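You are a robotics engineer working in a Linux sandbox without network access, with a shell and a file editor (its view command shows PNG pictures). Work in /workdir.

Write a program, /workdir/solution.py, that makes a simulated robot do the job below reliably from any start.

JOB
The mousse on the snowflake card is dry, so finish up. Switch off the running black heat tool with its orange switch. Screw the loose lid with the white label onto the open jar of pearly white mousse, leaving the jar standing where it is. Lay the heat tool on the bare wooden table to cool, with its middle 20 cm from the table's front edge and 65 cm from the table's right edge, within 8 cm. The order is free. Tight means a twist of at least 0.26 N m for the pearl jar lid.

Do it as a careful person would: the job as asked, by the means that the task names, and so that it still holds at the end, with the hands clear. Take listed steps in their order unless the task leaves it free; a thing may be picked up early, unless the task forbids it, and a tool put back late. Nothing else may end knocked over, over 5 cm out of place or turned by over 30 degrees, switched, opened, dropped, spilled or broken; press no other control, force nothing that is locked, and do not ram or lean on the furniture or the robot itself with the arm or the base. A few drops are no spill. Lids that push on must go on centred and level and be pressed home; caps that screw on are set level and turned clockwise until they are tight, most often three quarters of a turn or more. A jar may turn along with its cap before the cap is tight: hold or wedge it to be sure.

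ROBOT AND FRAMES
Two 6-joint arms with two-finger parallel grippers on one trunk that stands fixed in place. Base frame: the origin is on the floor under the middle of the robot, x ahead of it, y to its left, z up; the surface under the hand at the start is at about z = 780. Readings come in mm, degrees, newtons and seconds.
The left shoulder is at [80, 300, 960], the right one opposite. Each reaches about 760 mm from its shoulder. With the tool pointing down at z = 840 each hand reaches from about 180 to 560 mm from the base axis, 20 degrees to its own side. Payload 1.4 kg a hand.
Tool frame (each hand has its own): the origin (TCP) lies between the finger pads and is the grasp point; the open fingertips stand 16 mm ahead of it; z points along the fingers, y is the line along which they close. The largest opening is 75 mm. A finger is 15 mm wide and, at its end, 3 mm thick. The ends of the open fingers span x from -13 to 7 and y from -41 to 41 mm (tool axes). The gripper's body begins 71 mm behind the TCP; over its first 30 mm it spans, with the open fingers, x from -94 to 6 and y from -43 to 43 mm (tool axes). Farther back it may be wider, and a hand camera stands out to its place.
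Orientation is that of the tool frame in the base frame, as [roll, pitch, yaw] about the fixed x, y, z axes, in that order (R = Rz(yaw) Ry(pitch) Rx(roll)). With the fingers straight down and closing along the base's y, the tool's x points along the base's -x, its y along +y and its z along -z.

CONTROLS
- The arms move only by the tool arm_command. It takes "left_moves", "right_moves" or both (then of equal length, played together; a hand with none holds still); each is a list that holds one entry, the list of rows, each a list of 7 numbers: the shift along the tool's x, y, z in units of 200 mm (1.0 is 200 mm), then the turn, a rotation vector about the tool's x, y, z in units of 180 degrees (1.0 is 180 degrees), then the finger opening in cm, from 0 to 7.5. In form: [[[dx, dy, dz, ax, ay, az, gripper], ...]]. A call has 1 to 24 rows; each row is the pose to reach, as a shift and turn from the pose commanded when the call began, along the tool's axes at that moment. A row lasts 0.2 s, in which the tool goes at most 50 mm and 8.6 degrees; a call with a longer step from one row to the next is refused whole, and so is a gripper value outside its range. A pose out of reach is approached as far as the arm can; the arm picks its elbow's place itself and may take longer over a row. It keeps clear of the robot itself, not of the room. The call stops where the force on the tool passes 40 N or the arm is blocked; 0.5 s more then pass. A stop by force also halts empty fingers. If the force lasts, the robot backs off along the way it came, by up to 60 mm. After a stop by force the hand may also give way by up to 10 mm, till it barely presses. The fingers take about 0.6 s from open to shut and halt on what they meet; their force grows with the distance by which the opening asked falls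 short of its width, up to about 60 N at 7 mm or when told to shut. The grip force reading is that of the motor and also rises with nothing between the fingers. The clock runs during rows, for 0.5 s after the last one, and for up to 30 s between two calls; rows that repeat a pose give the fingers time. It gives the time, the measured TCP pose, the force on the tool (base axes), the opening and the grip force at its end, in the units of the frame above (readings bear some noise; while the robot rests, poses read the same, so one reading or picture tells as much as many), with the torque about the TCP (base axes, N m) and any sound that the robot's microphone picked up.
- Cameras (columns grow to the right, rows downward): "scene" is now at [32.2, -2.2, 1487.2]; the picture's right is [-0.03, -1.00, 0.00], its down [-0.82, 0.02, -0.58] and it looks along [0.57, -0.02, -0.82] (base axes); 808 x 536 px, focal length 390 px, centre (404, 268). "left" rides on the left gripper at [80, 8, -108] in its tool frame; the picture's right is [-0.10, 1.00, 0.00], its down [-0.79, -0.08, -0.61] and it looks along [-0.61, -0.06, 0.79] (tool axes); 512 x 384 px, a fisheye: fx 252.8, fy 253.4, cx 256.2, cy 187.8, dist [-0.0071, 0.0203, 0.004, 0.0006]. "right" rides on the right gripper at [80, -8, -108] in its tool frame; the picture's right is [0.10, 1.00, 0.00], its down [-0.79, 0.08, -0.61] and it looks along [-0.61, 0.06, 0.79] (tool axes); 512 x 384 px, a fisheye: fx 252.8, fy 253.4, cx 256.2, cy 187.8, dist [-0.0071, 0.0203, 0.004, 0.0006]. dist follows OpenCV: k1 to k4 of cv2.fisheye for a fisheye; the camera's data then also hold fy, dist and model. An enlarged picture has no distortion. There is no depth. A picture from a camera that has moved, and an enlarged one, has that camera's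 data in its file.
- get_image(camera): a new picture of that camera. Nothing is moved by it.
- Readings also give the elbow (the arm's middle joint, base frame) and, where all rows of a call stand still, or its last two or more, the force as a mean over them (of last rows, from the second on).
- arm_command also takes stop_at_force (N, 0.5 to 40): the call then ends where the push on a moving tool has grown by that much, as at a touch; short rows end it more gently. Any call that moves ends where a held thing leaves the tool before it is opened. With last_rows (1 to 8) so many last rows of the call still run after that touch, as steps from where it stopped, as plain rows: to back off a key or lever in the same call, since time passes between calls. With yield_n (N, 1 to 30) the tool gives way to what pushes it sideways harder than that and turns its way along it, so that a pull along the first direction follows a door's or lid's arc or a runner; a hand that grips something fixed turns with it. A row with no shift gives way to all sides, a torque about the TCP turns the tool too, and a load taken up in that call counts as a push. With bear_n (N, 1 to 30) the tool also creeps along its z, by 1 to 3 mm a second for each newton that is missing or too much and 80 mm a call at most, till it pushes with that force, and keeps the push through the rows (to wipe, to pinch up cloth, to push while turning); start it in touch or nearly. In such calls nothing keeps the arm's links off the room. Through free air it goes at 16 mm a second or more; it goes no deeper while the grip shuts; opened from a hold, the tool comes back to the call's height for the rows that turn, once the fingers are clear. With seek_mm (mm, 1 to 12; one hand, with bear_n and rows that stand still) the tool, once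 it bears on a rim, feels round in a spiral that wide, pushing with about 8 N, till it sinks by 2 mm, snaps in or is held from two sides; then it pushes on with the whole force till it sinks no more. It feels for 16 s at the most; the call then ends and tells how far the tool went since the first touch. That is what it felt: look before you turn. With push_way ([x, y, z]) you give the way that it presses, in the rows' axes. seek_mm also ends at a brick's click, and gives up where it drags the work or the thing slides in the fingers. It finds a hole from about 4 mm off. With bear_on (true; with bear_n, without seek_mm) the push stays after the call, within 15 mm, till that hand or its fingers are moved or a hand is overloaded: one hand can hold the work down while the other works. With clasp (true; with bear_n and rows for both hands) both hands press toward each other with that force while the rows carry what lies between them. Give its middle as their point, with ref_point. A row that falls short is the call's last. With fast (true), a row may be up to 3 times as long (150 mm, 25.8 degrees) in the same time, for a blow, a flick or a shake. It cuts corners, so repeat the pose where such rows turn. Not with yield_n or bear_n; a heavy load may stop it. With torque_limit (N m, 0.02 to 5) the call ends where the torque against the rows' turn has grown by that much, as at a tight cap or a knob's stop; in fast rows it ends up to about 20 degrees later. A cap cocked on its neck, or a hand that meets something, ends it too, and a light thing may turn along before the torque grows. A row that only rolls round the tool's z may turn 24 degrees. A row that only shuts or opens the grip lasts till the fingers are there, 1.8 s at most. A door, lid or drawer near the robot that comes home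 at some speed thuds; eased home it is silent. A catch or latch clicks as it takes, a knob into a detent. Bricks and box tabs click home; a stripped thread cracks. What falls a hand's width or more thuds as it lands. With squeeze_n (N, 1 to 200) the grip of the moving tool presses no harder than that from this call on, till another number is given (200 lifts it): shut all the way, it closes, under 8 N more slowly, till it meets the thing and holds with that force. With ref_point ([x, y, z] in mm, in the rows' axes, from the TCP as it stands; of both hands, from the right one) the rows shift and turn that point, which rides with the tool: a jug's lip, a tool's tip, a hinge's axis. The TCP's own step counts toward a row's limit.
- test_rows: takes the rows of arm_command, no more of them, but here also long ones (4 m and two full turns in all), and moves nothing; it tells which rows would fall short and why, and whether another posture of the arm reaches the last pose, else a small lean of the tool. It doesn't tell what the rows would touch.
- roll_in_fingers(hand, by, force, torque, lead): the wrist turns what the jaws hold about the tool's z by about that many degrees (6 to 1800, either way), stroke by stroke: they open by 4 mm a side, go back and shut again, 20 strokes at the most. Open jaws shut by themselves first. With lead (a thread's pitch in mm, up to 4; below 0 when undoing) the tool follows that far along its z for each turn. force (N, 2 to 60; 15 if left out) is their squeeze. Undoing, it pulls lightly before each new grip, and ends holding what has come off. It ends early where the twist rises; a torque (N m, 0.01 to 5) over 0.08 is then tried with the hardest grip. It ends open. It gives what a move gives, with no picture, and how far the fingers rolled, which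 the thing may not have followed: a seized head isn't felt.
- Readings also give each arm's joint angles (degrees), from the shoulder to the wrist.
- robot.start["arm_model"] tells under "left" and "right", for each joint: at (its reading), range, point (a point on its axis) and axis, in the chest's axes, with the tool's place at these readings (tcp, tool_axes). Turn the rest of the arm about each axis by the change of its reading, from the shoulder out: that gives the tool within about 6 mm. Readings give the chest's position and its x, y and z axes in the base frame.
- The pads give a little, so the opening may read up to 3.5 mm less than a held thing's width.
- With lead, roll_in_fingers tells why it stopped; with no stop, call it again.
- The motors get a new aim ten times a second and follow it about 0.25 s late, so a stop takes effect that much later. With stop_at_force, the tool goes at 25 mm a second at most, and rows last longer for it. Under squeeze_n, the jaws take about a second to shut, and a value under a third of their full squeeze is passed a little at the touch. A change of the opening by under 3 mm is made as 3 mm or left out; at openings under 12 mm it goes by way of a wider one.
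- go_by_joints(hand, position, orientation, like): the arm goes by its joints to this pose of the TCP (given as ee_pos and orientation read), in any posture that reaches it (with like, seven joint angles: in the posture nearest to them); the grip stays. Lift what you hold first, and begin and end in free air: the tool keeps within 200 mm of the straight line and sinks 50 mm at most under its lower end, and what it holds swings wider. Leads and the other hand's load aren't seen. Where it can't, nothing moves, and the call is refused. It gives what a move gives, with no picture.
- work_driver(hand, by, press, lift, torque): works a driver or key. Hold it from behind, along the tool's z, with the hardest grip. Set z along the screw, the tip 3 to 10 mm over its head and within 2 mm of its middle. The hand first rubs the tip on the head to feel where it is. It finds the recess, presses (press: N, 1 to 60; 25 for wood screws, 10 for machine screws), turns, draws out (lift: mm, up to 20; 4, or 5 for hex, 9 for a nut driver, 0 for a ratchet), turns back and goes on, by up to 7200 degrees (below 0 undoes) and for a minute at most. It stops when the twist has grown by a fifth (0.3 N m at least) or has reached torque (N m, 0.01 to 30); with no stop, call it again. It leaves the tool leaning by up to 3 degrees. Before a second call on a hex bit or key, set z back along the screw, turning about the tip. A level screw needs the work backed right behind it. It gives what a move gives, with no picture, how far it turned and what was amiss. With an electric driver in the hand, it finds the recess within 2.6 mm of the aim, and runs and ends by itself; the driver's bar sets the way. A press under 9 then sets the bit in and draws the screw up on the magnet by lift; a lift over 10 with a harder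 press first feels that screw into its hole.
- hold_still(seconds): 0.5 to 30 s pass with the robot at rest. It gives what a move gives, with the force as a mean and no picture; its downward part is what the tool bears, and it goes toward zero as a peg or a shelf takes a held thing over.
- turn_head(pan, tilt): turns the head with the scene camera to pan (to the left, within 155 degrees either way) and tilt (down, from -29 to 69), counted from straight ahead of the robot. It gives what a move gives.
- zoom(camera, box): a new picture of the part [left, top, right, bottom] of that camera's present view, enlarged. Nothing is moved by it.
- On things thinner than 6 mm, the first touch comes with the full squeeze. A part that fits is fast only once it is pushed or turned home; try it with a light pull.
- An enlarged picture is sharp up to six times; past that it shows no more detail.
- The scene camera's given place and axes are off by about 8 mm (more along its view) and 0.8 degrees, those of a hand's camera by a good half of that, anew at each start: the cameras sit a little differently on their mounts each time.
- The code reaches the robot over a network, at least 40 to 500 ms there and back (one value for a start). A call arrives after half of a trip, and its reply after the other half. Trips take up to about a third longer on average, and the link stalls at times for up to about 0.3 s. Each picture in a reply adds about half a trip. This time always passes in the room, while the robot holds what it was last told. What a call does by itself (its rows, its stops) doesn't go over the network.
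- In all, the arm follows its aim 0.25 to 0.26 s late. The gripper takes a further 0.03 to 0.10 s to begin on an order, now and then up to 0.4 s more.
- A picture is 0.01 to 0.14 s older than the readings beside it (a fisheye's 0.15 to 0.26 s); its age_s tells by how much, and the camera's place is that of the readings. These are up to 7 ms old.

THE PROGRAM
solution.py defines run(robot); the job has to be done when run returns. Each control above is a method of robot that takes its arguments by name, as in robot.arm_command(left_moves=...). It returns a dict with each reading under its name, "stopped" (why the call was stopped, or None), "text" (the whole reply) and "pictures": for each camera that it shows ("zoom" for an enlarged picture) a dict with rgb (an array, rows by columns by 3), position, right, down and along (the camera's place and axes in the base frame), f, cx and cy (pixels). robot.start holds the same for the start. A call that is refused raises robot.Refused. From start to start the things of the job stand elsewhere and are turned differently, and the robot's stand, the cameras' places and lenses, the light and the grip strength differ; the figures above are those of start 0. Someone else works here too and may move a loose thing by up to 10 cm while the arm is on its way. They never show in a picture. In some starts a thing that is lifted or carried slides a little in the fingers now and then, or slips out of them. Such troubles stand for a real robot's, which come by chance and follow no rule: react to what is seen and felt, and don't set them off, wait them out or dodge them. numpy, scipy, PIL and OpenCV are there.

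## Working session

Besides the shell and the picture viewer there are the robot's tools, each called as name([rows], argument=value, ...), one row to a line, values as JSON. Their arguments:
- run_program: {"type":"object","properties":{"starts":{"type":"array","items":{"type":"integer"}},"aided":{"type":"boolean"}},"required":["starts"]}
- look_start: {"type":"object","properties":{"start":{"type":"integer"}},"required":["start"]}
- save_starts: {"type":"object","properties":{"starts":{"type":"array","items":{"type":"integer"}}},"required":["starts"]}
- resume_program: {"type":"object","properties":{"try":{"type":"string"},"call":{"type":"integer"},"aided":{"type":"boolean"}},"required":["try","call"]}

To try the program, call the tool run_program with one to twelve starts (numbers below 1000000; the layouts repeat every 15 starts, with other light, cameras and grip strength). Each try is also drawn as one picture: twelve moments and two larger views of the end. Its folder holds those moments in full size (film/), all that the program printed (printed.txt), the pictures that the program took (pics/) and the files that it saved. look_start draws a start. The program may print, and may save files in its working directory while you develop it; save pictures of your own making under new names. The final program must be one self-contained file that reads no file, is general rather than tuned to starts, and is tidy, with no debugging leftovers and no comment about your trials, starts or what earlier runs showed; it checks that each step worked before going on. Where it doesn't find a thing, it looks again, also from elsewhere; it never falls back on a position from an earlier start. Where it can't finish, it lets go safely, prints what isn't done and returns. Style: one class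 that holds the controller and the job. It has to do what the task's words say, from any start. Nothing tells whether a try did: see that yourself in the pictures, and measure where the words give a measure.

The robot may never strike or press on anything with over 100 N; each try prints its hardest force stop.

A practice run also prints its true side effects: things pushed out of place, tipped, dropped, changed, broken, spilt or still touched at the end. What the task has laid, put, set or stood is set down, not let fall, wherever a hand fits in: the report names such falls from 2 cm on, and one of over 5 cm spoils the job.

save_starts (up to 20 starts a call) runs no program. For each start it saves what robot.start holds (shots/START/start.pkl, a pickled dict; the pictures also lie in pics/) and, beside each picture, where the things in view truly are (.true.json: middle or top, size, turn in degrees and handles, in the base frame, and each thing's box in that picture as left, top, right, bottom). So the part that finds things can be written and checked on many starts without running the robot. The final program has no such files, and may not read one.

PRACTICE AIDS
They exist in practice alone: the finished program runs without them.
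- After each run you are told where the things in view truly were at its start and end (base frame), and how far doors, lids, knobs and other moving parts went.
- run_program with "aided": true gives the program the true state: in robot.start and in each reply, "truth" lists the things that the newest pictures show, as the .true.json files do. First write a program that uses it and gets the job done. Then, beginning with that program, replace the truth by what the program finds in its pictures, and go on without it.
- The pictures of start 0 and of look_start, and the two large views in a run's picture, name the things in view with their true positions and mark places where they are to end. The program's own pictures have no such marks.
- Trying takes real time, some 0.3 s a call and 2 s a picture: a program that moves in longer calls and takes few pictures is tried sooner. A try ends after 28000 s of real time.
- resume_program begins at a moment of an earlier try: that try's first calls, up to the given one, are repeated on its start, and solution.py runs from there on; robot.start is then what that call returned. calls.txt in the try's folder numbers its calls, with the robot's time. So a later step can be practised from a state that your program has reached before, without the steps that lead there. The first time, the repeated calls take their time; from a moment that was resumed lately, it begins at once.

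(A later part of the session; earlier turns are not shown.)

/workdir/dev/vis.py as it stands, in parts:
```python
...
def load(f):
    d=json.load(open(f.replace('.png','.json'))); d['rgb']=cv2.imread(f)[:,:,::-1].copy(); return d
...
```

```bash
cd /workdir && ls . src dev runs && cat src/00_head.py src/01_const.py src/02_vision.py
```

```text
.:
__pycache__
dev
pics
runs
shots
solution.py
src
start0

dev:
base.py
dbg.py
e1.py
e2.py
e3.py
e4.py
e5.py
e6.py
e7.py
kin.py
lib.py
mk.sh
mont.py
show.py
vis.py

runs:
002_start0
003_start0
003_start3
004_start2
004_start5
004_start8
005_start0
006_start0
007_start0
008_start0
009_start0
010_start0

src:
00_head.py
01_const.py
02_vision.py
10_arm.py
20_cal.py
"""Switch off the heat tool, screw the lid onto the mousse jar and lay the heat tool down to cool.

Lengths are in mm and angles in degrees. A pose is a position and a rotation matrix in the base frame.
"""
import cv2
import numpy as np
from scipy.ndimage import gaussian_filter, gaussian_filter1d, map_coordinates
from scipy.optimize import least_squares
from scipy.spatial.transform import Rotation

X, Y, Z = np.eye(3)
TABLE_Z = 780.0
OPEN = 7.5
JOINTS = [0, 1, 3, 4, 5, 6]
DEAD_BAND = np.array([0.15, 0.6, 0.3, 0.15, 0.18, 0.25])


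def unit(v):
    return v / np.linalg.norm(v, axis=-1, keepdims=True)


def turn(axis, degrees):
    return Rotation.from_rotvec(np.asarray(axis, float) * degrees, degrees=True).as_matrix()


def rotvec(R):
    return Rotation.from_matrix(R).as_rotvec(degrees=True)


def heading(v):
    return np.degrees(np.arctan2(v[1], v[0]))


def pointing(yaw, lean=0.0):
    """Fingers down, closing across the heading yaw, their tips leaning out along it."""
    return turn(Z, yaw) @ turn(Y, -lean) @ np.diag([-1.0, 1.0, -1.0])


def levelled(normal):
    """The least turn that takes the vertical to this normal."""
    return Rotation.align_vectors([normal], [Z])[0].as_matrix()


def camera_axes(pic):
    return Rotation.from_matrix(np.array([pic["right"], pic["down"], pic["along"]]).T).as_matrix()


def project(pic, points):
    """Pixels of points in the base frame."""
    c = (np.asarray(points, float) - pic["position"]) @ camera_axes(pic)
    xy = c[..., :2] / np.maximum(c[..., 2:], 1e-3)
    if pic.get("model") == "fisheye":
        r = np.linalg.norm(xy, axis=-1, keepdims=True) + 1e-9
        angle = np.arctan(r)
        xy = xy / r * angle * np.polyval([*pic["dist"][::-1], 1.0], angle ** 2)
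    return xy * [pic["f"], pic.get("fy", pic["f"])] + [pic["cx"], pic["cy"]]


def rays(pic, pixels):
    """Directions of pixels of a picture without distortion."""
    xy = (np.asarray(pixels, float) - [pic["cx"], pic["cy"]]) / pic["f"]
    return np.concatenate([xy, np.ones_like(xy[..., :1])], -1) @ camera_axes(pic).T


def on_plane(pic, pixels, point, normal=Z):
    d = rays(pic, pixels)
    eye = np.asarray(pic["position"], float)
    return eye + d * (((point - eye) @ normal) / (d @ normal))[..., None]


def sample(image, pixels):
    return map_coordinates(image, [pixels[..., 1] - 0.5, pixels[..., 0] - 0.5], order=1, mode="nearest")

TIP = np.array([6.5, 0.0, 16.0])
PAD = np.array([0.0, 0.0, 11.0])
LID_RADIUS, LID_HEIGHT, LABEL_RADIUS = 36.5, 13.5, 29.2
LID_LEAN = 12.0
JAR_HEIGHT = 30.0
LABEL_ZONES = [(25.7, 28.9, 1.0), (30.1, 34.2, -1.0)]
MOUSSE_ZONES = [(0.0, 30.0, 1.0), (33.0, 40.0, -1.0)]
RIM_ZONES = [(29.0, 30.2, -0.55), (30.2, 31.8, 1.0), (31.8, 32.8, -0.45)]

STIFFNESS = np.array([80.0, 80.0, 80.0, 10.0, 10.0, 10.0])


def flat_view(pic, origin, u, v, us, vs):
    """The picture resampled on a plane: rows run along u, columns along v."""
    pixels = project(pic, origin + us[:, None, None] * u + vs[None, :, None] * v).astype(np.float32) - 0.5
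    return cv2.remap(pic["rgb"], pixels[..., 0], pixels[..., 1], cv2.INTER_LINEAR).astype(np.float32)


def edge_place(profile, places):
    """Where a profile falls most steeply, to a fraction of a step."""
    slope = -gaussian_filter1d(profile, 1.5, order=1, mode="nearest")
    weight = np.clip(slope - 0.5 * slope.max(), 0, None)
    return weight @ places / (weight.sum() + 1e-9)


def find_fingertip(pic, p, R, side, opening):
    """The inner front corner of a fingertip as it appears in the tool's frame, or None."""
    step = 0.125
    xs, ys = np.arange(-20, 30, step), np.arange(-18, 22, step)
    flat = flat_view(pic, p + R @ [TIP[0], side * opening / 2, TIP[2]], R[:, 0], side * R[:, 1], xs, ys)[..., 0]
    x, y = np.meshgrid(np.arange(-8, 4, step), np.arange(-4, 11, step), indexing="ij")
    finger = (x < 0) & (y > 0) & (y < 3.5 - 0.7 * x)
    fit = cv2.matchTemplate(flat, (~finger).astype(np.float32), cv2.TM_CCOEFF_NORMED)
    i, k = np.array(np.unravel_index(fit.argmax(), fit.shape)) + [64, 32]
    if fit.max() < 0.85:
        return None
    across = edge_place(flat[i - 56:i - 16, k - 16:k + 16].mean(0), ys[k - 16:k + 16])
    ahead = edge_place(-flat[i - 16:i + 16, k + 14:k + 22].mean(1), xs[i - 16:i + 16])
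    return TIP + [ahead, side * (across + opening / 2), 0.0]


def circle_axes(normal):
    a = unit(np.cross(Y, normal))
    return a, np.cross(normal, a)


def level_view(pic, near, normal, reach, step):
    """The logarithm of a square flat view round a point, so that contrasts don't depend on the light."""
    grid = np.arange(-int(reach / step), int(reach / step) + 1) * step
    return np.log(flat_view(pic, near, *circle_axes(normal), grid, grid) + 10)


def best_ring(pic, image, near, normal, step, zones, depths=(0.0,), shown=None):
    """Search a level view for a ring pattern; zones holds inner radius, outer radius and weight.

    The pattern is tried as it would look at these depths behind the view's plane, and only where shown
    is true of its points. Gives the best contrast and the centre that goes with it.
    """
    eye, (a, b) = np.asarray(pic["position"], float), circle_axes(normal)
    half = int(1.2 * zones[-1][1] / step)
    i, k = np.mgrid[-half:half + 1, -half:half + 1] * step
    used = True if shown is None else shown(near + i[..., None] * a + k[..., None] * b)
    found = []
    for depth in depths:
        scale = 1 + depth / ((eye - near) @ normal)
        r = np.hypot(i, k) * scale
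        rings = [(used & (r > inner) & (r < outer), weight) for inner, outer, weight in zones]
        pattern = sum(ring * weight / max(ring.sum(), 1) for ring, weight in rings)
        fit = cv2.matchTemplate(image, pattern.astype(np.float32), cv2.TM_CCORR)
        along, across = (np.array(np.unravel_index(fit.argmax(), fit.shape)) - len(fit) // 2) * step
        found.append((fit.max(), eye + (near + along * a + across * b - eye) * scale))
    return max(found, key=lambda entry: entry[0])


def fit_label(pic, centre, normal):
    """Refine centre and normal of the lid's round label from its outline; None where it doesn't fit."""
    grey = gaussian_filter(pic["rgb"].astype(np.float32).mean(2), 0.8)
    angles = np.linspace(0, 2 * np.pi, 240, endpoint=False)[:, None]
    for span in (3.0, 2.0, 1.0):
        a, b = circle_axes(normal)
        spokes, radii = np.cos(angles) * a + np.sin(angles) * b, LABEL_RADIUS + np.linspace(-span, span, 61)
        values = sample(grey, project(pic, centre + spokes[:, None] * radii[:, None]))
        slope = -gaussian_filter1d(values, 2, axis=1, order=1, mode="nearest")
        peak, at = slope.max(1), slope.argmax(1)
        weight = np.clip(slope - 0.5 * peak[:, None], 0, None) * (np.abs(np.arange(61) - at[:, None]) < 15)
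        clear = (peak > 0.35 * np.percentile(peak, 80)) & (at > 2) & (at < 58)
        if clear.mean() < 0.4:
            return None
        pixels = project(pic, centre + spokes * (weight @ radii / (weight.sum(1) + 1e-9))[:, None])[clear]

        def tilted(x):
            return unit(normal + (x[3] * a + x[4] * b) / 30)

        def misfit(x):
            return np.linalg.norm(on_plane(pic, pixels, x[:3], tilted(x)) - x[:3], axis=1) - LABEL_RADIUS

        fit = least_squares(misfit, np.r_[centre, 0, 0], loss="cauchy", f_scale=0.1)
        centre, normal = fit.x[:3], tilted(fit.x)
    return (centre, normal) if np.sum(np.abs(fit.fun) < 0.25) > 0.55 * len(angles) else None


def find_label(pic, near, normal=Z):
    """Centre and normal of the lid's label, which is expected near a point; or None."""
    for reach in (52, 70, 100):
        flat = level_view(pic, near, normal, reach, 0.5).min(2)
        contrast, centre = best_ring(pic, flat, near, normal, 0.5, LABEL_ZONES, np.arange(-20, 21, 4))
        found = fit_label(pic, centre, normal) if contrast > 0.25 else None
        if found is not None:
            return found
    return None


def pearliness(flat):
    return flat[..., 2] - flat[..., :2].mean(2)


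def find_rim(pic, near, normal=Z, shown=None):
    """Centre of the jar's mouth, which is expected near a point; or None.

    With shown, only that part of the rim is used and its height is taken as known.
    """
    if shown is None:
        contrast, near = best_ring(pic, pearliness(level_view(pic, near, normal, 100, 1.0)), near, normal, 1.0,
                                   MOUSSE_ZONES)
        if contrast < 0.08:
            return None
    flat = level_view(pic, near, normal, 48, 0.25)[..., 2]
    flat = np.minimum(flat, np.percentile(flat, 99))
    depths = np.arange(-14, 14.5, 0.7) if shown is None else [0.0]
    contrast, centre = best_ring(pic, flat, near, normal, 0.25, RIM_ZONES, depths, shown)
    print("   rim contrast", round(float(contrast), 3))
    return centre if contrast > 0.06 else None
```

```bash
cd /workdir && cat src/10_arm.py src/20_cal.py dev/dbg.py dev/mk.sh dev/lib.py dev/e7.py
```

```text
class Unfinished(Exception):
    """A step of the job could not be done."""


class CraftJob:
    def __init__(self, robot):
        self.robot = robot
        self.state = dict(robot.start)
        self.views = dict(robot.start["pictures"])
        self.chain = {hand: self.read_chain(hand) for hand in ("left", "right")}
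        self.slack = {hand: np.zeros(6) for hand in self.chain}
        self.grip = {hand: OPEN for hand in self.chain}
        self.home = {hand: self.pose(hand) for hand in self.chain}
        self.mounts = {hand: self.read_mount(hand) for hand in self.chain}

    # ---------------------------------------------------------------- kinematics

    def read_chain(self, hand):
        model, chest = self.state["arm_model"][hand], np.array(self.state["chest position"])
        chain = {key: np.array(model[key], float)[JOINTS] for key in ("at", "range", "point", "axis")}
        chain.update(point=chain["point"] + chest, axis=unit(chain["axis"]), tcp=np.array(model["tcp"]) + chest,
                     tool=Rotation.from_matrix(np.array(model["tool_axes"]).T).as_matrix())
        return chain

    def read_mount(self, hand):
        (p, R), pic = self.pose(hand), self.views[hand]
        return (pic["position"] - p) @ R, R.T @ camera_axes(pic)

    def forward(self, hand, q):
        """Tool pose and Jacobian at these joint angles."""
        chain, R, t, axes, points = self.chain[hand], np.eye(3), np.zeros(3), [], []
        for axis, point, angle in zip(chain["axis"], chain["point"], np.radians(q - chain["at"])):
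            axes.append(R @ axis)
            points.append(R @ point + t)
            step = cv2.Rodrigues(axis * angle)[0]
            t, R = t + R @ (point - step @ point), R @ step
        p = R @ chain["tcp"] + t
        return p, R @ chain["tool"], np.vstack([np.cross(axes, p - np.array(points)).T, 200 * np.array(axes).T])

    def inverse(self, hand, p, R, q):
        """Joint angles near q for this pose, and by how much they miss it."""
        for _ in range(40):
            p_now, R_now, J = self.forward(hand, q)
            error = np.r_[p - p_now, 200 * np.radians(rotvec(R @ R_now.T))]
            if np.linalg.norm(error) < 0.01:
                break
            step = np.degrees(np.linalg.solve(J.T @ J + 4 * np.eye(6), J.T @ error))
            q = q + step / max(1.0, np.abs(step).max() / 15)
        return q, np.linalg.norm(error)

    def reaches(self, hand, p, R, margin=4.0):
        chain = self.chain[hand]
        q, miss = self.inverse(hand, p, R, chain["at"])
        inside = np.all((q > chain["range"][:, 0] + margin) & (q < chain["range"][:, 1] - margin))
        return miss < 0.5 and inside and q[2] > 24 + margin

    def pose(self, hand):
        return (np.array(self.state[hand + "_ee_pos"], float),
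                Rotation.from_euler("xyz", self.state[hand + "_orientation"], degrees=True).as_matrix())

    def joints(self, hand):
        return self.inverse(hand, *self.pose(hand), np.array(self.state[hand + "_joint angles"])[JOINTS])[0]

    def width(self, hand):
        return self.state[hand + "_grip_width"]

    # ---------------------------------------------------------------- motion

    def take(self, reply):
        self.state.update(reply)
        return reply

    def send(self, hand, steps, **options):
        """One call. Each step is a shift in mm and a turn in degrees, in the tool's axes."""
        rows = [[*(np.asarray(shift) / 200).tolist(), *(np.asarray(angle) / 180).tolist(), float(self.grip[hand])]
                for shift, angle in steps]
        return self.take(self.robot.arm_command(**{hand + "_moves": [rows]}, **options))

    def follow(self, hand, poses, rest=1, **options):
        """Lead the tool through poses, aiming each joint ahead by its dead band. False if it was stopped."""
        for first in range(0, len(poses), 20):
            q, slack = self.joints(hand), self.slack[hand]
            p0, R0, _ = self.forward(hand, q + slack)
            steps = []
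            for p, R in poses[first:first + 20]:
                ahead = self.inverse(hand, p, R, q)[0]
                slack = np.clip(slack + 12 * (ahead - q), -DEAD_BAND, DEAD_BAND)
                q = ahead
                p1, R1, _ = self.forward(hand, q + slack)
                steps.append(((p1 - p0) @ R0, rotvec(R0.T @ R1)))
            reply = self.send(hand, steps + steps[-1:] * rest, **options)
            if reply["stopped"]:
                self.slack[hand] = np.zeros(6)
                return False
            self.slack[hand] = np.clip(q + slack - self.joints(hand), -DEAD_BAND, DEAD_BAND)
        return True

    def move(self, hand, p, R=None, pace=25.0, **options):
        """Go straight to a pose, at most pace mm a row."""
        p0, R0 = self.pose(hand)
        angle = np.zeros(3) if R is None else rotvec(R @ R0.T)
        count = int(max(np.linalg.norm(p - p0) / pace, np.linalg.norm(angle) / 6.0)) + 1
        shares = np.arange(1, count + 1) / count
        return self.follow(hand, [(p0 + s * (p - p0), turn(angle, s) @ R0) for s in shares], **options)

    def settle(self, hand, p, R, within=1.0, tries=4, pace=25.0):
        """Go to a pose and correct till the readings agree with it."""
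        for _ in range(tries):
            if not self.move(hand, p, R, pace):
                return False
            p_now, R_now = self.pose(hand)
            if np.linalg.norm(p - p_now) < within and np.linalg.norm(rotvec(R @ R_now.T)) < max(within, 0.7):
                break
        return True

    def set_grip(self, hand, opening, **options):
        self.grip[hand] = opening
        self.send(hand, [(np.zeros(3), np.zeros(3))] * 2, **options)
        return self.width(hand)

    # ---------------------------------------------------------------- pictures

    def view(self, camera):
        """The data of a camera as it now stands."""
        if camera == "scene":
            return self.views[camera]
        (p, R), (place, axes) = self.pose(camera), self.mounts[camera]
        right, down, along = (R @ axes).T
        return {**self.views[camera], "position": p + R @ place, "right": right, "down": down, "along": along}

    def turn_head(self, pan, tilt):
        self.take(self.robot.turn_head(pan=float(pan), tilt=float(tilt)))
        return self.survey()

    def survey(self):
        self.views["scene"] = self.robot.get_image(camera="scene")["pictures"]["scene"]
        return self.views["scene"]

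    def zoom(self, camera, point, radius):
        """An enlarged picture of what lies within radius of a point."""
        view = self.view(camera)
        rows, columns = view["rgb"].shape[:2]
        half = min(view["f"] * np.arctan(radius / np.linalg.norm(point - view["position"])), rows / 2 - 1)
        u, v = np.clip(project(view, point), half, [columns - half, rows - half])
        box = [int(round(edge)) for edge in (u - half, v - half, u + half, v + half)]
        return self.robot.zoom(camera=camera, box=box)["pictures"]["zoom"]

    def hand_zoom(self, hand, point, radius):
        """An enlarged picture of a hand's camera, with the camera's place corrected."""
        pic = self.zoom(hand, point, radius)
        view = self.view(hand)
        return {**pic, "position": view["position"]}

    def calibrate(self, hand):
        """Correct the place of a hand's camera by where it sees the fingertips."""
        side = 1 if hand == "left" else -1
        for spot in ([270, 270, 880], [240, 220, 870], [280, 330, 880], [330, 260, 890]):
            self.move(hand, np.array(spot) * [1.0, side, 1.0], pointing(0))
            p, R = self.pose(hand)
            pic = self.hand_zoom(hand, p + R @ TIP, 62)
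            tips = [find_fingertip(pic, p, R, finger, self.width(hand)) for finger in (1, -1)]
            if tips[0] is None or tips[1] is None:
                continue
            place, axes = self.mounts[hand]
            scale = self.width(hand) / (tips[0][1] - tips[1][1])
            corrected = TIP - scale * (np.mean(tips, 0) - place)
            if np.linalg.norm(corrected - place) < 20 and abs(tips[0][0] - tips[1][0]) < 2.5:
                self.mounts[hand] = corrected, axes
                return
        raise Unfinished(f"the {hand} camera doesn't show its fingertips")

import pickle
np.set_printoptions(precision=1, suppress=True, linewidth=200)
class Dev(CraftJob):
    def __init__(s, robot):
        s.truth = {}; s.data = []; super().__init__(robot); s.note(robot.start)
    def note(s, rep):
        t = rep.get('truth')
        if t:
            for x in (t['things'] if isinstance(t, dict) else t): s.truth[x['name']] = x
    def take(s, rep):
        s.note(rep); return super().take(rep)
    def T(s, n): return np.array(s.truth[n]['centre'], float)
    def show(s, h, tag=''):
        l = s.state
        print(tag, h[0], 't', l['clock'], l[h+'_ee_pos'], l[h+'_orientation'], 'F', l[h+'_wrist_force'], 'T', l[h+'_torque'], 'w', l[h+'_grip_width'], l[h+'_finger_force'], 'j6', l[h+'_joint angles'][6], l['stopped'] or '')
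        extra=[x for x in l['text'].split('\n') if not any(x.startswith(k) for k in ('clock','left_','right_','chest','head pan','left joints','right joints'))]
        if extra: print('    ', extra)
    def keep(s, tag, pic, **kw):
        s.data.append(dict(tag=tag, pic=pic, poses={h: s.pose(h) for h in s.chain}, width={h: s.width(h) for h in s.chain}, truth=dict(s.truth), **kw)); return pic
    def dump(s): pickle.dump(s.data, open('data.pkl', 'wb'))
#!/bin/bash
cd /workdir; cat src/[0-8]*.py dev/dbg.py "$@" > solution.py; python3 -m py_compile solution.py
import glob,pickle,sys
exec(''.join(open(f).read() for f in sorted(glob.glob('/workdir/src/[0-8]*.py'))))
np.set_printoptions(precision=2,suppress=True,linewidth=200)
sys.path.insert(0,'/workdir/dev')
from mont import mont
def data(run): return pickle.load(open(f'/workdir/runs/{run}/data.pkl','rb'))
def bgr(pic): return np.ascontiguousarray(pic['rgb'][:,:,::-1])
def run(robot):
    j = Dev(robot); h='left'
    lid, jar = (j.T(n) for n in ('pearl jar lid','pearl mousse jar'))
    j.calibrate(h)
    yaw=heading(lid-[60,300,0]); top=np.r_[lid[:2],793.5]; n=Z
    def goto(back,up,**k):
        R=levelled(n)@pointing(yaw,LID_LEAN); out=levelled(n)@turn(Z,yaw)@X
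        j.settle(h, top+n*up+out*back-R@PAD, R, **k)
    def look(tag):
        nonlocal top,n
        pic=j.keep(tag,j.hand_zoom(h,top,58)); f=find_label(pic,top)
        if f is None: print(tag,'none'); return
        top,n=f; p,R=j.pose(h); fr=levelled(n)@turn(Z,yaw)
        print(tag,top,np.degrees(n[:2]),'pad rel',(p+R@PAD-top)@fr)
    def grasp():
        goto(22,25,within=3); look('a')
        goto(22,-4.5,within=1.5); look('c')
        goto(0,-4.5,within=1.5,pace=4); look('e')
        j.set_grip(h,0,squeeze_n=45); look('f')
    grasp(); n0=n
    p,R=j.pose(h); j.move(h,p+[0,0,55],R,pace=10); top=top+j.pose(h)[0]-p; look('g')
    p,R=j.pose(h); held=(top-p)@R; up=n@R; n=n0
    rim=jar+[0,0,15]; yaw=heading(jar-[60,300,0])+105
    def carry(back,gap,**k):
        R=levelled(n)@pointing(yaw,LID_LEAN); out=levelled(n)@turn(Z,yaw)@X
        j.settle(h, rim+n*(gap+LID_HEIGHT)+out*back-R@held, R, **k)
    carry(38,32,within=3)
    rim=find_rim(j.keep('j1',j.hand_zoom(h,rim,58)),rim,n); print('rim',rim)
    carry(0,32,within=1.5)
    p,R=j.pose(h); top=p+R@held
    pic=j.keep('j2',j.hand_zoom(h,rim,58)); eye=pic['position']; bottom=top-n*LID_HEIGHT
    def shown(P):
        Q=eye+(P-eye)*(((bottom-eye)@n)/((P-eye)@n))[...,None]
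        return np.linalg.norm(Q-bottom,axis=-1)>LID_RADIUS+3
    rim=find_rim(pic,rim,n,shown)
    carry(0,4,within=1); carry(0,-6,tries=1,pace=3)
    def tr(): 
        L,J=j.truth['pearl jar lid'],j.truth['pearl mousse jar']; return f"lid {L['centre']} {L['yaw']} {L['tilt']} jar {J['centre']} {J['yaw']} {J['tilt']}"
    log=[]
    def rep(tag):
        l=j.state; p,R=j.pose(h); q=j.joints(h); w=np.r_[l['left_mean force'] if 'left_mean force' in l else l['left_wrist_force'],l['left_torque']]
        log.append((tag,aim.copy(),q,w,j.forward(h,q)[2]))
        print(tag,'c',p+R@held,'tilt',np.degrees((R@up-n)[:2]),'F',w[:3],'T',np.round(w[3:]*100),'e',aim-q,tr(),l['stopped'] or '')
    def press(angles,forces,**kw):
        nonlocal aim
        p0,R0,_=j.forward(h,aim); q=j.joints(h); steps=[]
        for a,f in zip(angles,forces):
            R=turn(n,-a)@Rs; p=c-n*a/360*4-R@held
            q=j.inverse(h,p,R,q)[0]; J=j.forward(h,q)[2]
            F=-n*f; tau=J.T@np.r_[F,np.cross(R@held,F)/200]/1000
            aim=q+np.degrees(tau/STIFFNESS)
            p1,R1,_=j.forward(h,aim); steps.append(((p1-p0)@R0,rotvec(R0.T@R1)))
        j.send(h,steps+steps[-1:]*2,**kw)
    aim=j.joints(h)+j.slack[h]; p,Rs=j.pose(h); Rs=levelled(n)@pointing(yaw,LID_LEAN); c=rim+n*7; rep('0')
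    f0=0
    for f in (4,8,12,16,20,25,16):
        press([0]*3,np.linspace(f0,f,4)[1:]); f0=f; rep(f'f{f}')
    for k in range(7):
        press(k*30+np.arange(1,6)*6,[16]*5); rep(f'a{k*30+30}')
    press([210]*4,[12,8,4,0]); rep('rel')
    p,R=j.pose(h); top=p+R@held; look('k')
    j.set_grip(h,7.5); yaw-=210; goto(22,8,tries=1,pace=5); goto(22,25,tries=1)
    for k in range(3):
        yaw+=70; goto(22,25,tries=1)
    grasp(); print(tr())
    p,Rs=j.pose(h); held=(top-p)@Rs; up=n@Rs; c=top; aim=j.joints(h)+j.slack[h]
    press([0]*5,np.linspace(0,25,6)[1:]); rep('f25')
    for k in range(21):
        press(k*10+np.arange(1,3)*5,[25]*2); rep(f'b{k*10+10}')
        if j.state['left_torque'][2]>.6 or j.state['stopped']: break
    pickle.dump(log,open('log.pkl','wb'))
    j.dump()
```

```bash
cd /workdir && tail -40 runs/010_start0/printed.txt | cut -c1-260; cat dev/mont.py dev/show.py; python3 -c "
import json;d=json.load(open('shots/0/pics/000_scene.true.json'));print(json.dumps(d)[:3500])"
```

```text
f16 c [316.3  -1.1 815.4] tilt [ 0.3 -0. ] F [-0.1  0.7 15.1] T [19. 34. -1.] e [0.1 4.1 2.1 0.2 0.8 0.2] lid [321.0, 5.0, 810.0] -11.0 1 jar [321.0, 5.0, 795.0] 80.0 1 
f20 c [316.7  -0.5 814.9] tilt [ 0.6 -0.1] F [ 1.8 -2.2 19.4] T [46. 44. -1.] e [ 0.3  5.   3.  -0.1  1.1  0.3] lid [321.0, 5.0, 810.0] -11.0 1 jar [321.0, 5.0, 795.0] 80.0 0 
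f25 c [314.6   0.5 813.1] tilt [ 0.9 -0.4] F [ 1.2 -0.8 23.1] T [55. 51. -2.] e [ 0.2  6.2  3.6 -0.3  1.2  0.3] lid [321.0, 5.0, 810.0] -11.0 0 jar [321.0, 5.0, 795.0] 80.0 0 
f16 c [316.4  -1.4 815.2] tilt [ 0.6 -0.1] F [-0.2  0.7 14.1] T [ 30.  42. -11.] e [ 0.1  3.8  2.6 -0.2  1.   0.3] lid [321.0, 5.0, 809.0] -11.0 0 jar [321.0, 5.0, 795.0] 80.0 0 
a30 c [316.5  -1.  814.8] tilt [ 0.4 -0.1] F [ 1.1 -1.4 15.2] T [32. 28.  6.] e [ 0.1  3.9  2.5  0.3  0.8 -0.4] lid [321.0, 5.0, 809.0] -40.0 0 jar [321.0, 5.0, 795.0] 79.0 0 
a60 c [318.4  -1.3 814.6] tilt [0.2 0.2] F [ 1.3 -1.1 14.6] T [-22.  -3.   7.] e [ 0.3  3.8  2.7  0.8  0.7 -0.9] lid [322.0, 4.0, 809.0] -69.0 0 jar [322.0, 4.0, 795.0] 77.0 0 
a90 c [320.1  -2.6 814.6] tilt [0.1 0.6] F [ 1.9 -0.1 14. ] T [-36.  19.   9.] e [ 0.4  3.7  3.   1.3  0.5 -1.1] lid [324.0, 4.0, 808.0] -99.0 0 jar [324.0, 4.0, 795.0] 75.0 0 
a120 c [320.6  -3.7 814.3] tilt [0.2 1.1] F [ 1.7  0.5 14.8] T [-19.  36.  10.] e [ 0.5  3.8  2.8  1.8  0.6 -0.7] lid [324.0, 4.0, 808.0] -129.0 0 jar [324.0, 4.0, 795.0] 74.0 0 
a150 c [320.1  -4.5 814.2] tilt [0.3 1.5] F [ 0.8  0.2 14.4] T [-8. 45.  8.] e [ 0.5  4.   2.5  2.   0.6 -1. ] lid [323.0, 3.0, 808.0] -159.0 1 jar [324.0, 3.0, 795.0] 73.0 1 
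a180 c [319.3  -5.6 814.1] tilt [0.4 1.6] F [ 1.2 -0.3 14.7] T [ 1. 50. 12.] e [ 0.3  4.1  2.4  1.8  0.7 -1. ] lid [323.0, 3.0, 808.0] 171.0 1 jar [323.0, 3.0, 796.0] 73.0 1 
a210 c [318.6  -5.1 813.4] tilt [0.7 1.3] F [-0.7  1.1 14.2] T [16. 46. 10.] e [ 0.3  3.9  2.6  0.8  0.8 -0.6] lid [323.0, 3.0, 808.0] 140.0 1 jar [323.0, 3.0, 796.0] 73.0 1 
rel c [319.6  -3.7 815.4] tilt [0.2 1. ] F [ 0.6 -0.2 -0.6] T [-6. -1.  4.] e [ 0.2 -0.1  0.1  0.6  0.6 -0. ] lid [323.0, 5.0, 808.0] 140.0 1 jar [323.0, 5.0, 796.0] 72.0 1 
k [319.5  -3.8 815.5] [-0.7  2.1] pad rel [ 1.4 -0.9 -5.5]
a [316.2  -1.2 815.6] [0.7 1.8] pad rel [21.7 -2.5 25.6]
c [317.9   0.6 815.7] [0.8 1.9] pad rel [20.7  0.1 -6.1]
e [316.2  -1.3 814.8] [0.9 1.9] pad rel [ 3.3 -0.9 -4.1]
f [316.9  -2.1 815. ] [0.7 1.9] pad rel [ 3.1  0.1 -4.2]
lid [322.0, 5.0, 807.0] 140.0 0 jar [322.0, 4.0, 795.0] 72.0 0
f25 c [314.7  -0.3 811.3] tilt [ 0.5 -0.5] F [ 1.7 -0.1 22.1] T [40. 54. -4.] e [ 0.1  6.3  3.8 -0.2  1.3 -0. ] lid [322.0, 5.0, 807.0] 140.0 0 jar [322.0, 5.0, 795.0] 72.0 0 
b10 c [315.    0.2 811. ] tilt [ 0.6 -0.7] F [ 0.3 -0.6 22. ] T [ 9.  2. 10.] e [ 0.2  6.1  4.  -0.5  1.3 -0.9] lid [322.0, 5.0, 807.0] 131.0 0 jar [322.0, 5.0, 795.0] 72.0 0 
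b20 c [314.8   0.7 810.8] tilt [ 0.5 -0.7] F [ 2.1 -2.2 22.2] T [53. 45.  5.] e [ 0.2  6.2  3.8 -0.1  1.2 -0.6] lid [322.0, 5.0, 807.0] 121.0 0 jar [322.0, 5.0, 795.0] 72.0 0 
b30 c [315.    0.6 810.8] tilt [ 0.3 -0.7] F [ 1.9 -1.7 21.9] T [63. 41.  8.] e [ 0.2  6.3  3.7  0.2  1.1 -0.7] lid [322.0, 5.0, 807.0] 111.0 0 jar [322.0, 5.0, 795.0] 72.0 0 
b40 c [316.   -0.5 811.4] tilt [ 0.1 -0.7] F [ 0.2  0.3 22.4] T [19. 14.  8.] e [ 0.1  6.2  4.1  0.1  0.8 -1.1] lid [322.0, 5.0, 807.0] 101.0 0 jar [322.0, 5.0, 795.0] 72.0 0 
b50 c [315.5   0.4 810.4] tilt [ 0.2 -0.8] F [ 1.7 -2.4 22.7] T [38.  7. 20.] e [ 0.2  6.2  3.8  0.3  0.6 -1.7] lid [322.0, 5.0, 807.0] 92.0 0 jar [322.0, 5.0, 795.0] 72.0 0 
b60 c [315.8   0.3 810.9] tilt [ 0.2 -0.6] F [ 0.9 -0.9 22.6] T [14. -6. 27.] e [ 0.2  6.3  3.9  0.4  0.5 -1.8] lid [321.0, 5.0, 806.0] 82.0 0 jar [321.0, 5.0, 795.0] 67.0 0 
b70 c [316.4   0.8 811. ] tilt [ 0.2 -0.7] F [ 0.8  0.  22.7] T [-1. -7. 26.] e [ 0.4  6.3  4.   0.3  0.2 -2.1] lid [321.0, 6.0, 806.0] 73.0 0 jar [321.0, 6.0, 795.0] 60.0 0 
b80 c [316.4   2.  810.7] tilt [ 0.2 -0.6] F [ 1.9 -0.8 22.8] T [14. -2. 30.] e [ 0.5  6.5  3.6  0.8  0.1 -1.6] lid [321.0, 7.0, 806.0] 62.0 0 jar [321.0, 7.0, 795.0] 52.0 0 
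b90 c [317.5   1.3 811.3] tilt [ 0.2 -0.5] F [-0.1  1.2 22.8] T [ -2. -17.  29.] e [ 0.6  6.4  3.8  0.7 -0.1 -1.8] lid [322.0, 8.0, 806.0] 53.0 0 jar [322.0, 8.0, 795.0] 43.0 0 
b100 c [317.8   1.2 811.1] tilt [ 0.2 -0.5] F [ 0.1  0.1 22.4] T [ 3. -6. 29.] e [ 0.6  6.4  3.9  0.8 -0.3 -1.6] lid [322.0, 8.0, 806.0] 42.0 0 jar [322.0, 8.0, 795.0] 34.0 0 
b110 c [317.9   0.9 811.2] tilt [ 0.  -0.3] F [-0.3  1.9 22. ] T [-3. -4. 27.] e [ 0.6  6.5  3.7  1.1 -0.6 -1.6] lid [322.0, 8.0, 806.0] 32.0 0 jar [322.0, 8.0, 795.0] 25.0 0 
b120 c [317.1   0.7 810.9] tilt [-0.  -0.3] F [ 1.5  0.5 22.3] T [-5. 13. 28.] e [ 0.5  6.6  3.5  1.3 -0.8 -1.8] lid [321.0, 8.0, 806.0] 22.0 0 jar [321.0, 8.0, 795.0] 15.0 0 
b130 c [317.7   0.5 811. ] tilt [-0.1 -0.2] F [-0.8  2.  22.5] T [-7. -6. 27.] e [ 0.5  6.6  3.5  1.4 -0.9 -1.6] lid [322.0, 8.0, 806.0] 12.0 0 jar [322.0, 8.0, 795.0] 6.0 0 
b140 c [318.   -0.2 811.1] tilt [-0.1 -0.2] F [-0.1  2.1 22. ] T [-14.   2.  24.] e [ 0.5  6.5  3.7  1.3 -1.1 -1.6] lid [322.0, 8.0, 806.0] 2.0 0 jar [322.0, 8.0, 795.0] -4.0 0 
b150 c [317.8  -0.7 811. ] tilt [ 0.  -0.1] F [-1.1  2.3 22.1] T [-18. -29.  26.] e [ 0.5  6.5  3.8  1.1 -1.1 -1.6] lid [322.0, 8.0, 806.0] -8.0 0 jar [322.0, 8.0, 795.0] -14.0 0 
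b160 c [317.2  -1.7 810.9] tilt [-0.  0.] F [ 0.3  0.8 22.8] T [ 4.  3. 32.] e [ 0.3  6.5  3.7  1.3 -1.3 -2.1] lid [322.0, 7.0, 806.0] -17.0 0 jar [322.0, 7.0, 795.0] -23.0 0 
b170 c [317.5  -1.7 810.8] tilt [ 0.1 -0.1] F [-0.9  1.6 22.3] T [-19. -19.  30.] e [ 0.4  6.4  3.9  0.9 -1.3 -1.6] lid [322.0, 7.0, 806.0] -28.0 0 jar [322.0, 7.0, 795.0] -33.0 0 
b180 c [316.8  -2.2 810.3] tilt [0.2 0.2] F [ 0.   0.3 22. ] T [ 4.  9. 27.] e [ 0.3  6.5  3.7  1.1 -1.1 -1.6] lid [322.0, 7.0, 806.0] -38.0 0 jar [322.0, 7.0, 795.0] -43.0 0 
b190 c [316.6  -2.8 810.4] tilt [0.3 0.3] F [-1.5  2.6 22.4] T [-27. -19.  26.] e [ 0.3  6.5  3.8  0.8 -0.9 -1.3] lid [322.0, 7.0, 806.0] -48.0 0 jar [322.0, 7.0, 795.0] -53.0 0 
b200 c [316.   -2.2 810.1] tilt [0.4 0.3] F [ 0.3  0.6 22.4] T [ 0.  8. 27.] e [ 0.3  6.5  3.6  0.7 -0.9 -1.8] lid [322.0, 6.0, 806.0] -58.0 0 jar [322.0, 6.0, 795.0] -63.0 0 
b210 c [314.4  -2.  809.8] tilt [0.6 0.4] F [-0.1 -0.2 22.1] T [19. -1. 27.] e [ 0.3  6.7  3.2  0.7 -0.6 -1.7] lid [321.0, 6.0, 806.0] -68.0 0 jar [321.0, 6.0, 795.0] -73.0 0 
import sys,cv2,numpy as np
def mont(files,out,cols=2,w=808,label=True):
    ims=[]
    for f in files:
        im=cv2.imread(f) if isinstance(f,str) else f
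        h=int(im.shape[0]*w/im.shape[1]); im=cv2.resize(im,(w,h),interpolation=cv2.INTER_CUBIC if w>im.shape[1] else cv2.INTER_AREA)
        if label and isinstance(f,str): cv2.putText(im,'/'.join(f.split('/')[-3:]).replace('/pics',''),(4,14),0,0.45,(0,255,255),1)
        ims.append(im)
    H=max(i.shape[0] for i in ims)
    ims=[np.vstack([i,np.zeros((H-i.shape[0],w,3),np.uint8)]) for i in ims]
    while len(ims)%cols: ims.append(ims[0]*0)
    cv2.imwrite(out,np.vstack([np.hstack(ims[i:i+cols]) for i in range(0,len(ims),cols)]))
if __name__=='__main__':
    mont(sys.argv[4:],sys.argv[1],int(sys.argv[2]),int(sys.argv[3]))
import sys,pickle,cv2,numpy as np
sys.path.insert(0,'/workdir/dev')
from mont import mont
out,cols,w=sys.argv[1],int(sys.argv[2]),int(sys.argv[3]); tags=sys.argv[4].split(','); ims=[]
for r in sys.argv[5:]:
    for e in pickle.load(open(f'/workdir/runs/{r}/data.pkl','rb')):
        if e['tag'] in tags:
            im=np.ascontiguousarray(e['pic']['rgb'][:,:,::-1]); print(r,e['tag'],im.shape,e['pic']['f'])
            cv2.putText(im,r+' '+e['tag'],(4,20),0,0.7,(0,255,255),2); ims.append(im)
mont(ims,out,cols,w)
{"time_s": 0.0, "things": [{"name": "heat tool switch", "centre": [567.0, -103.0, 841.0], "handles": [[567.0, -102.0, 845.0]], "moves": "turns", "axis": [-0.71, 0.7, 0.0], "pivot": [567.0, -103.0, 840.0], "now": 14.0, "shut_open": [0.0, 14.0], "box": [433, 226, 447, 236]}, {"name": "pearl mousse jar", "centre": [322.0, 6.0, 795.0], "size": [70.0, 70.0, 30.0], "yaw": 79.0, "tilt": 0, "foot_top_z": [780.0, 810.0], "box": [374, 328, 411, 368]}, {"name": "heat tool", "centre": [591.0, -78.0, 813.0], "size": [244.0, 52.0, 52.0], "yaw": 45.0, "tilt": 0, "foot_top_z": [787.0, 839.0], "box": [386, 201, 473, 263]}, {"name": "craft table", "centre": [652.0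, 0.0, 390.0], "size": [1700.0, 903.0, 780.0], "yaw": -90.0, "tilt": 0, "foot_top_z": [0.0, 780.0], "box": [0, 107, 808, 458]}, {"name": "pearl jar lid", "centre": [390.0, 160.0, 787.0], "size": [73.0, 73.0, 14.0], "yaw": -90.0, "tilt": 0, "foot_top_z": [780.0, 793.0], "box": [295, 302, 334, 338]}, {"name": "craft spatula", "centre": [350.0, 404.0, 786.0], "size": [189.0, 25.0, 13.0], "yaw": -90.0, "tilt": 0, "foot_top_z": [779.0, 792.0], "box": [134, 336, 237, 349]}, {"name": "plain teal card", "centre": [545.0, 385.0, 780.0], "corners": [[604.0, 319.0, 780.0], [594.0, 459.0, 780.0], [486.0, 451.0, 780.0], [496.0, 311.0, 780.0]], "top_z": 780.0, "own_corners": [[486.0, 451.0, 780.0], [496.0, 311.0, 780.0], [604.0, 319.0, 780.0], [594.0, 459.0, 780.0]], "lies_open": 1.0, "box": [207, 250, 245, 282]}, {"name": "heat tool cord", "centre": [605.0, -409.0, 788.0], "corners": [[814.0, -410.0, 783.0], [506.0, -164.0, 813.0], [482.0, -530.0, 783.0], [600.0, -575.0, 839.0]], "top_z": 839.0, "box": [471, 170, 654, 284]}, {"name": "right tape strip", "centre": [633.0, -132.0, 789.0], "size": [41.0, 61.0, 3.0], "yaw": -90.0, "tilt": 0, "foot_top_z": [786.0, 791.0], "box": [438, 215, 457, 234]}, {"name": "wire stand", "centre": [632.0, -102.0, 813.0], "handles": [[632.0, -113.0, 835.0]], "moves": "turns", "axis": [0.0, 0.0, 1.0], "pivot": [638.0, -60.0, 813.0], "now": 0.0, "shut_open": [0.0, 65.0], "box": [418, 205, 443, 226]}, {"name": "white card", "centre": [680.0, 390.0, 780.0], "corners": [[740.0, 455.0, 780.0], [632.0, 464.0, 780.0], [620.0, 325.0, 780.0], [728.0, 316.0, 780.0]], "top_z": 780.0, "own_corners": [[632.0, 464.0, 780.0], [620.0, 325.0, 780.0], [728.0, 316.0, 780.0], [740.0, 455.0, 780.0]], "lies_open": 1.0, "box": [213, 199, 265, 227]}, {"name": "snowflake stencil",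 "centre": [627.0, -57.0, 787.0], "size": [136.0, 180.0, 0.0], "yaw": -84.0, "tilt": 0, "foot_top_z": [787.0, 787.0], "box": [388, 197, 441, 260]}, {"name": "left tape strip", "centre": [593.0, 4.0, 789.0], "size": [29.0, 55.0, 3.0], "yaw": -90.0, "tilt": 0, "foot_top_z": [786.0, 791.0], "box": [383, 229, 396, 247]}, {"name": "heat tool plug", "centre": [630.0, -575.0, 828.0], "size": [36.0, 40.0, 43.0], "yaw": -90.0, "tilt": 0, "foot_top_z": [806.0, 849.0], "box": [632, 205, 653, 218]}, {"name": "teal snowflake card", "centre": [662.0, 46.0, 787.0], "corners": [[748.0, 29.0, 787.0], [656.0, 134.0, 787.0], [575.0, 62.0, 787.0], [668.0, -43.0, 788.0]], "top_z": 788.0, "own_corners": [[575.0, 62.0, 787.0], [668.0, -43.0, 788.0], [748.0, 29.0, 787.0], [656.0, 134.0, 787.0]], "lies_open": 1.0, "box": [336, 191, 396, 245]}, {"name": "far tape strip", "centre": [713.0, -35.0, 789.0], "size": [83.0, 32.0, 3.0], "yaw": -90.0, "tilt": 0, "foot_top_z": [786.0, 791.0], "box": [394, 195, 423, 203]}]}
```

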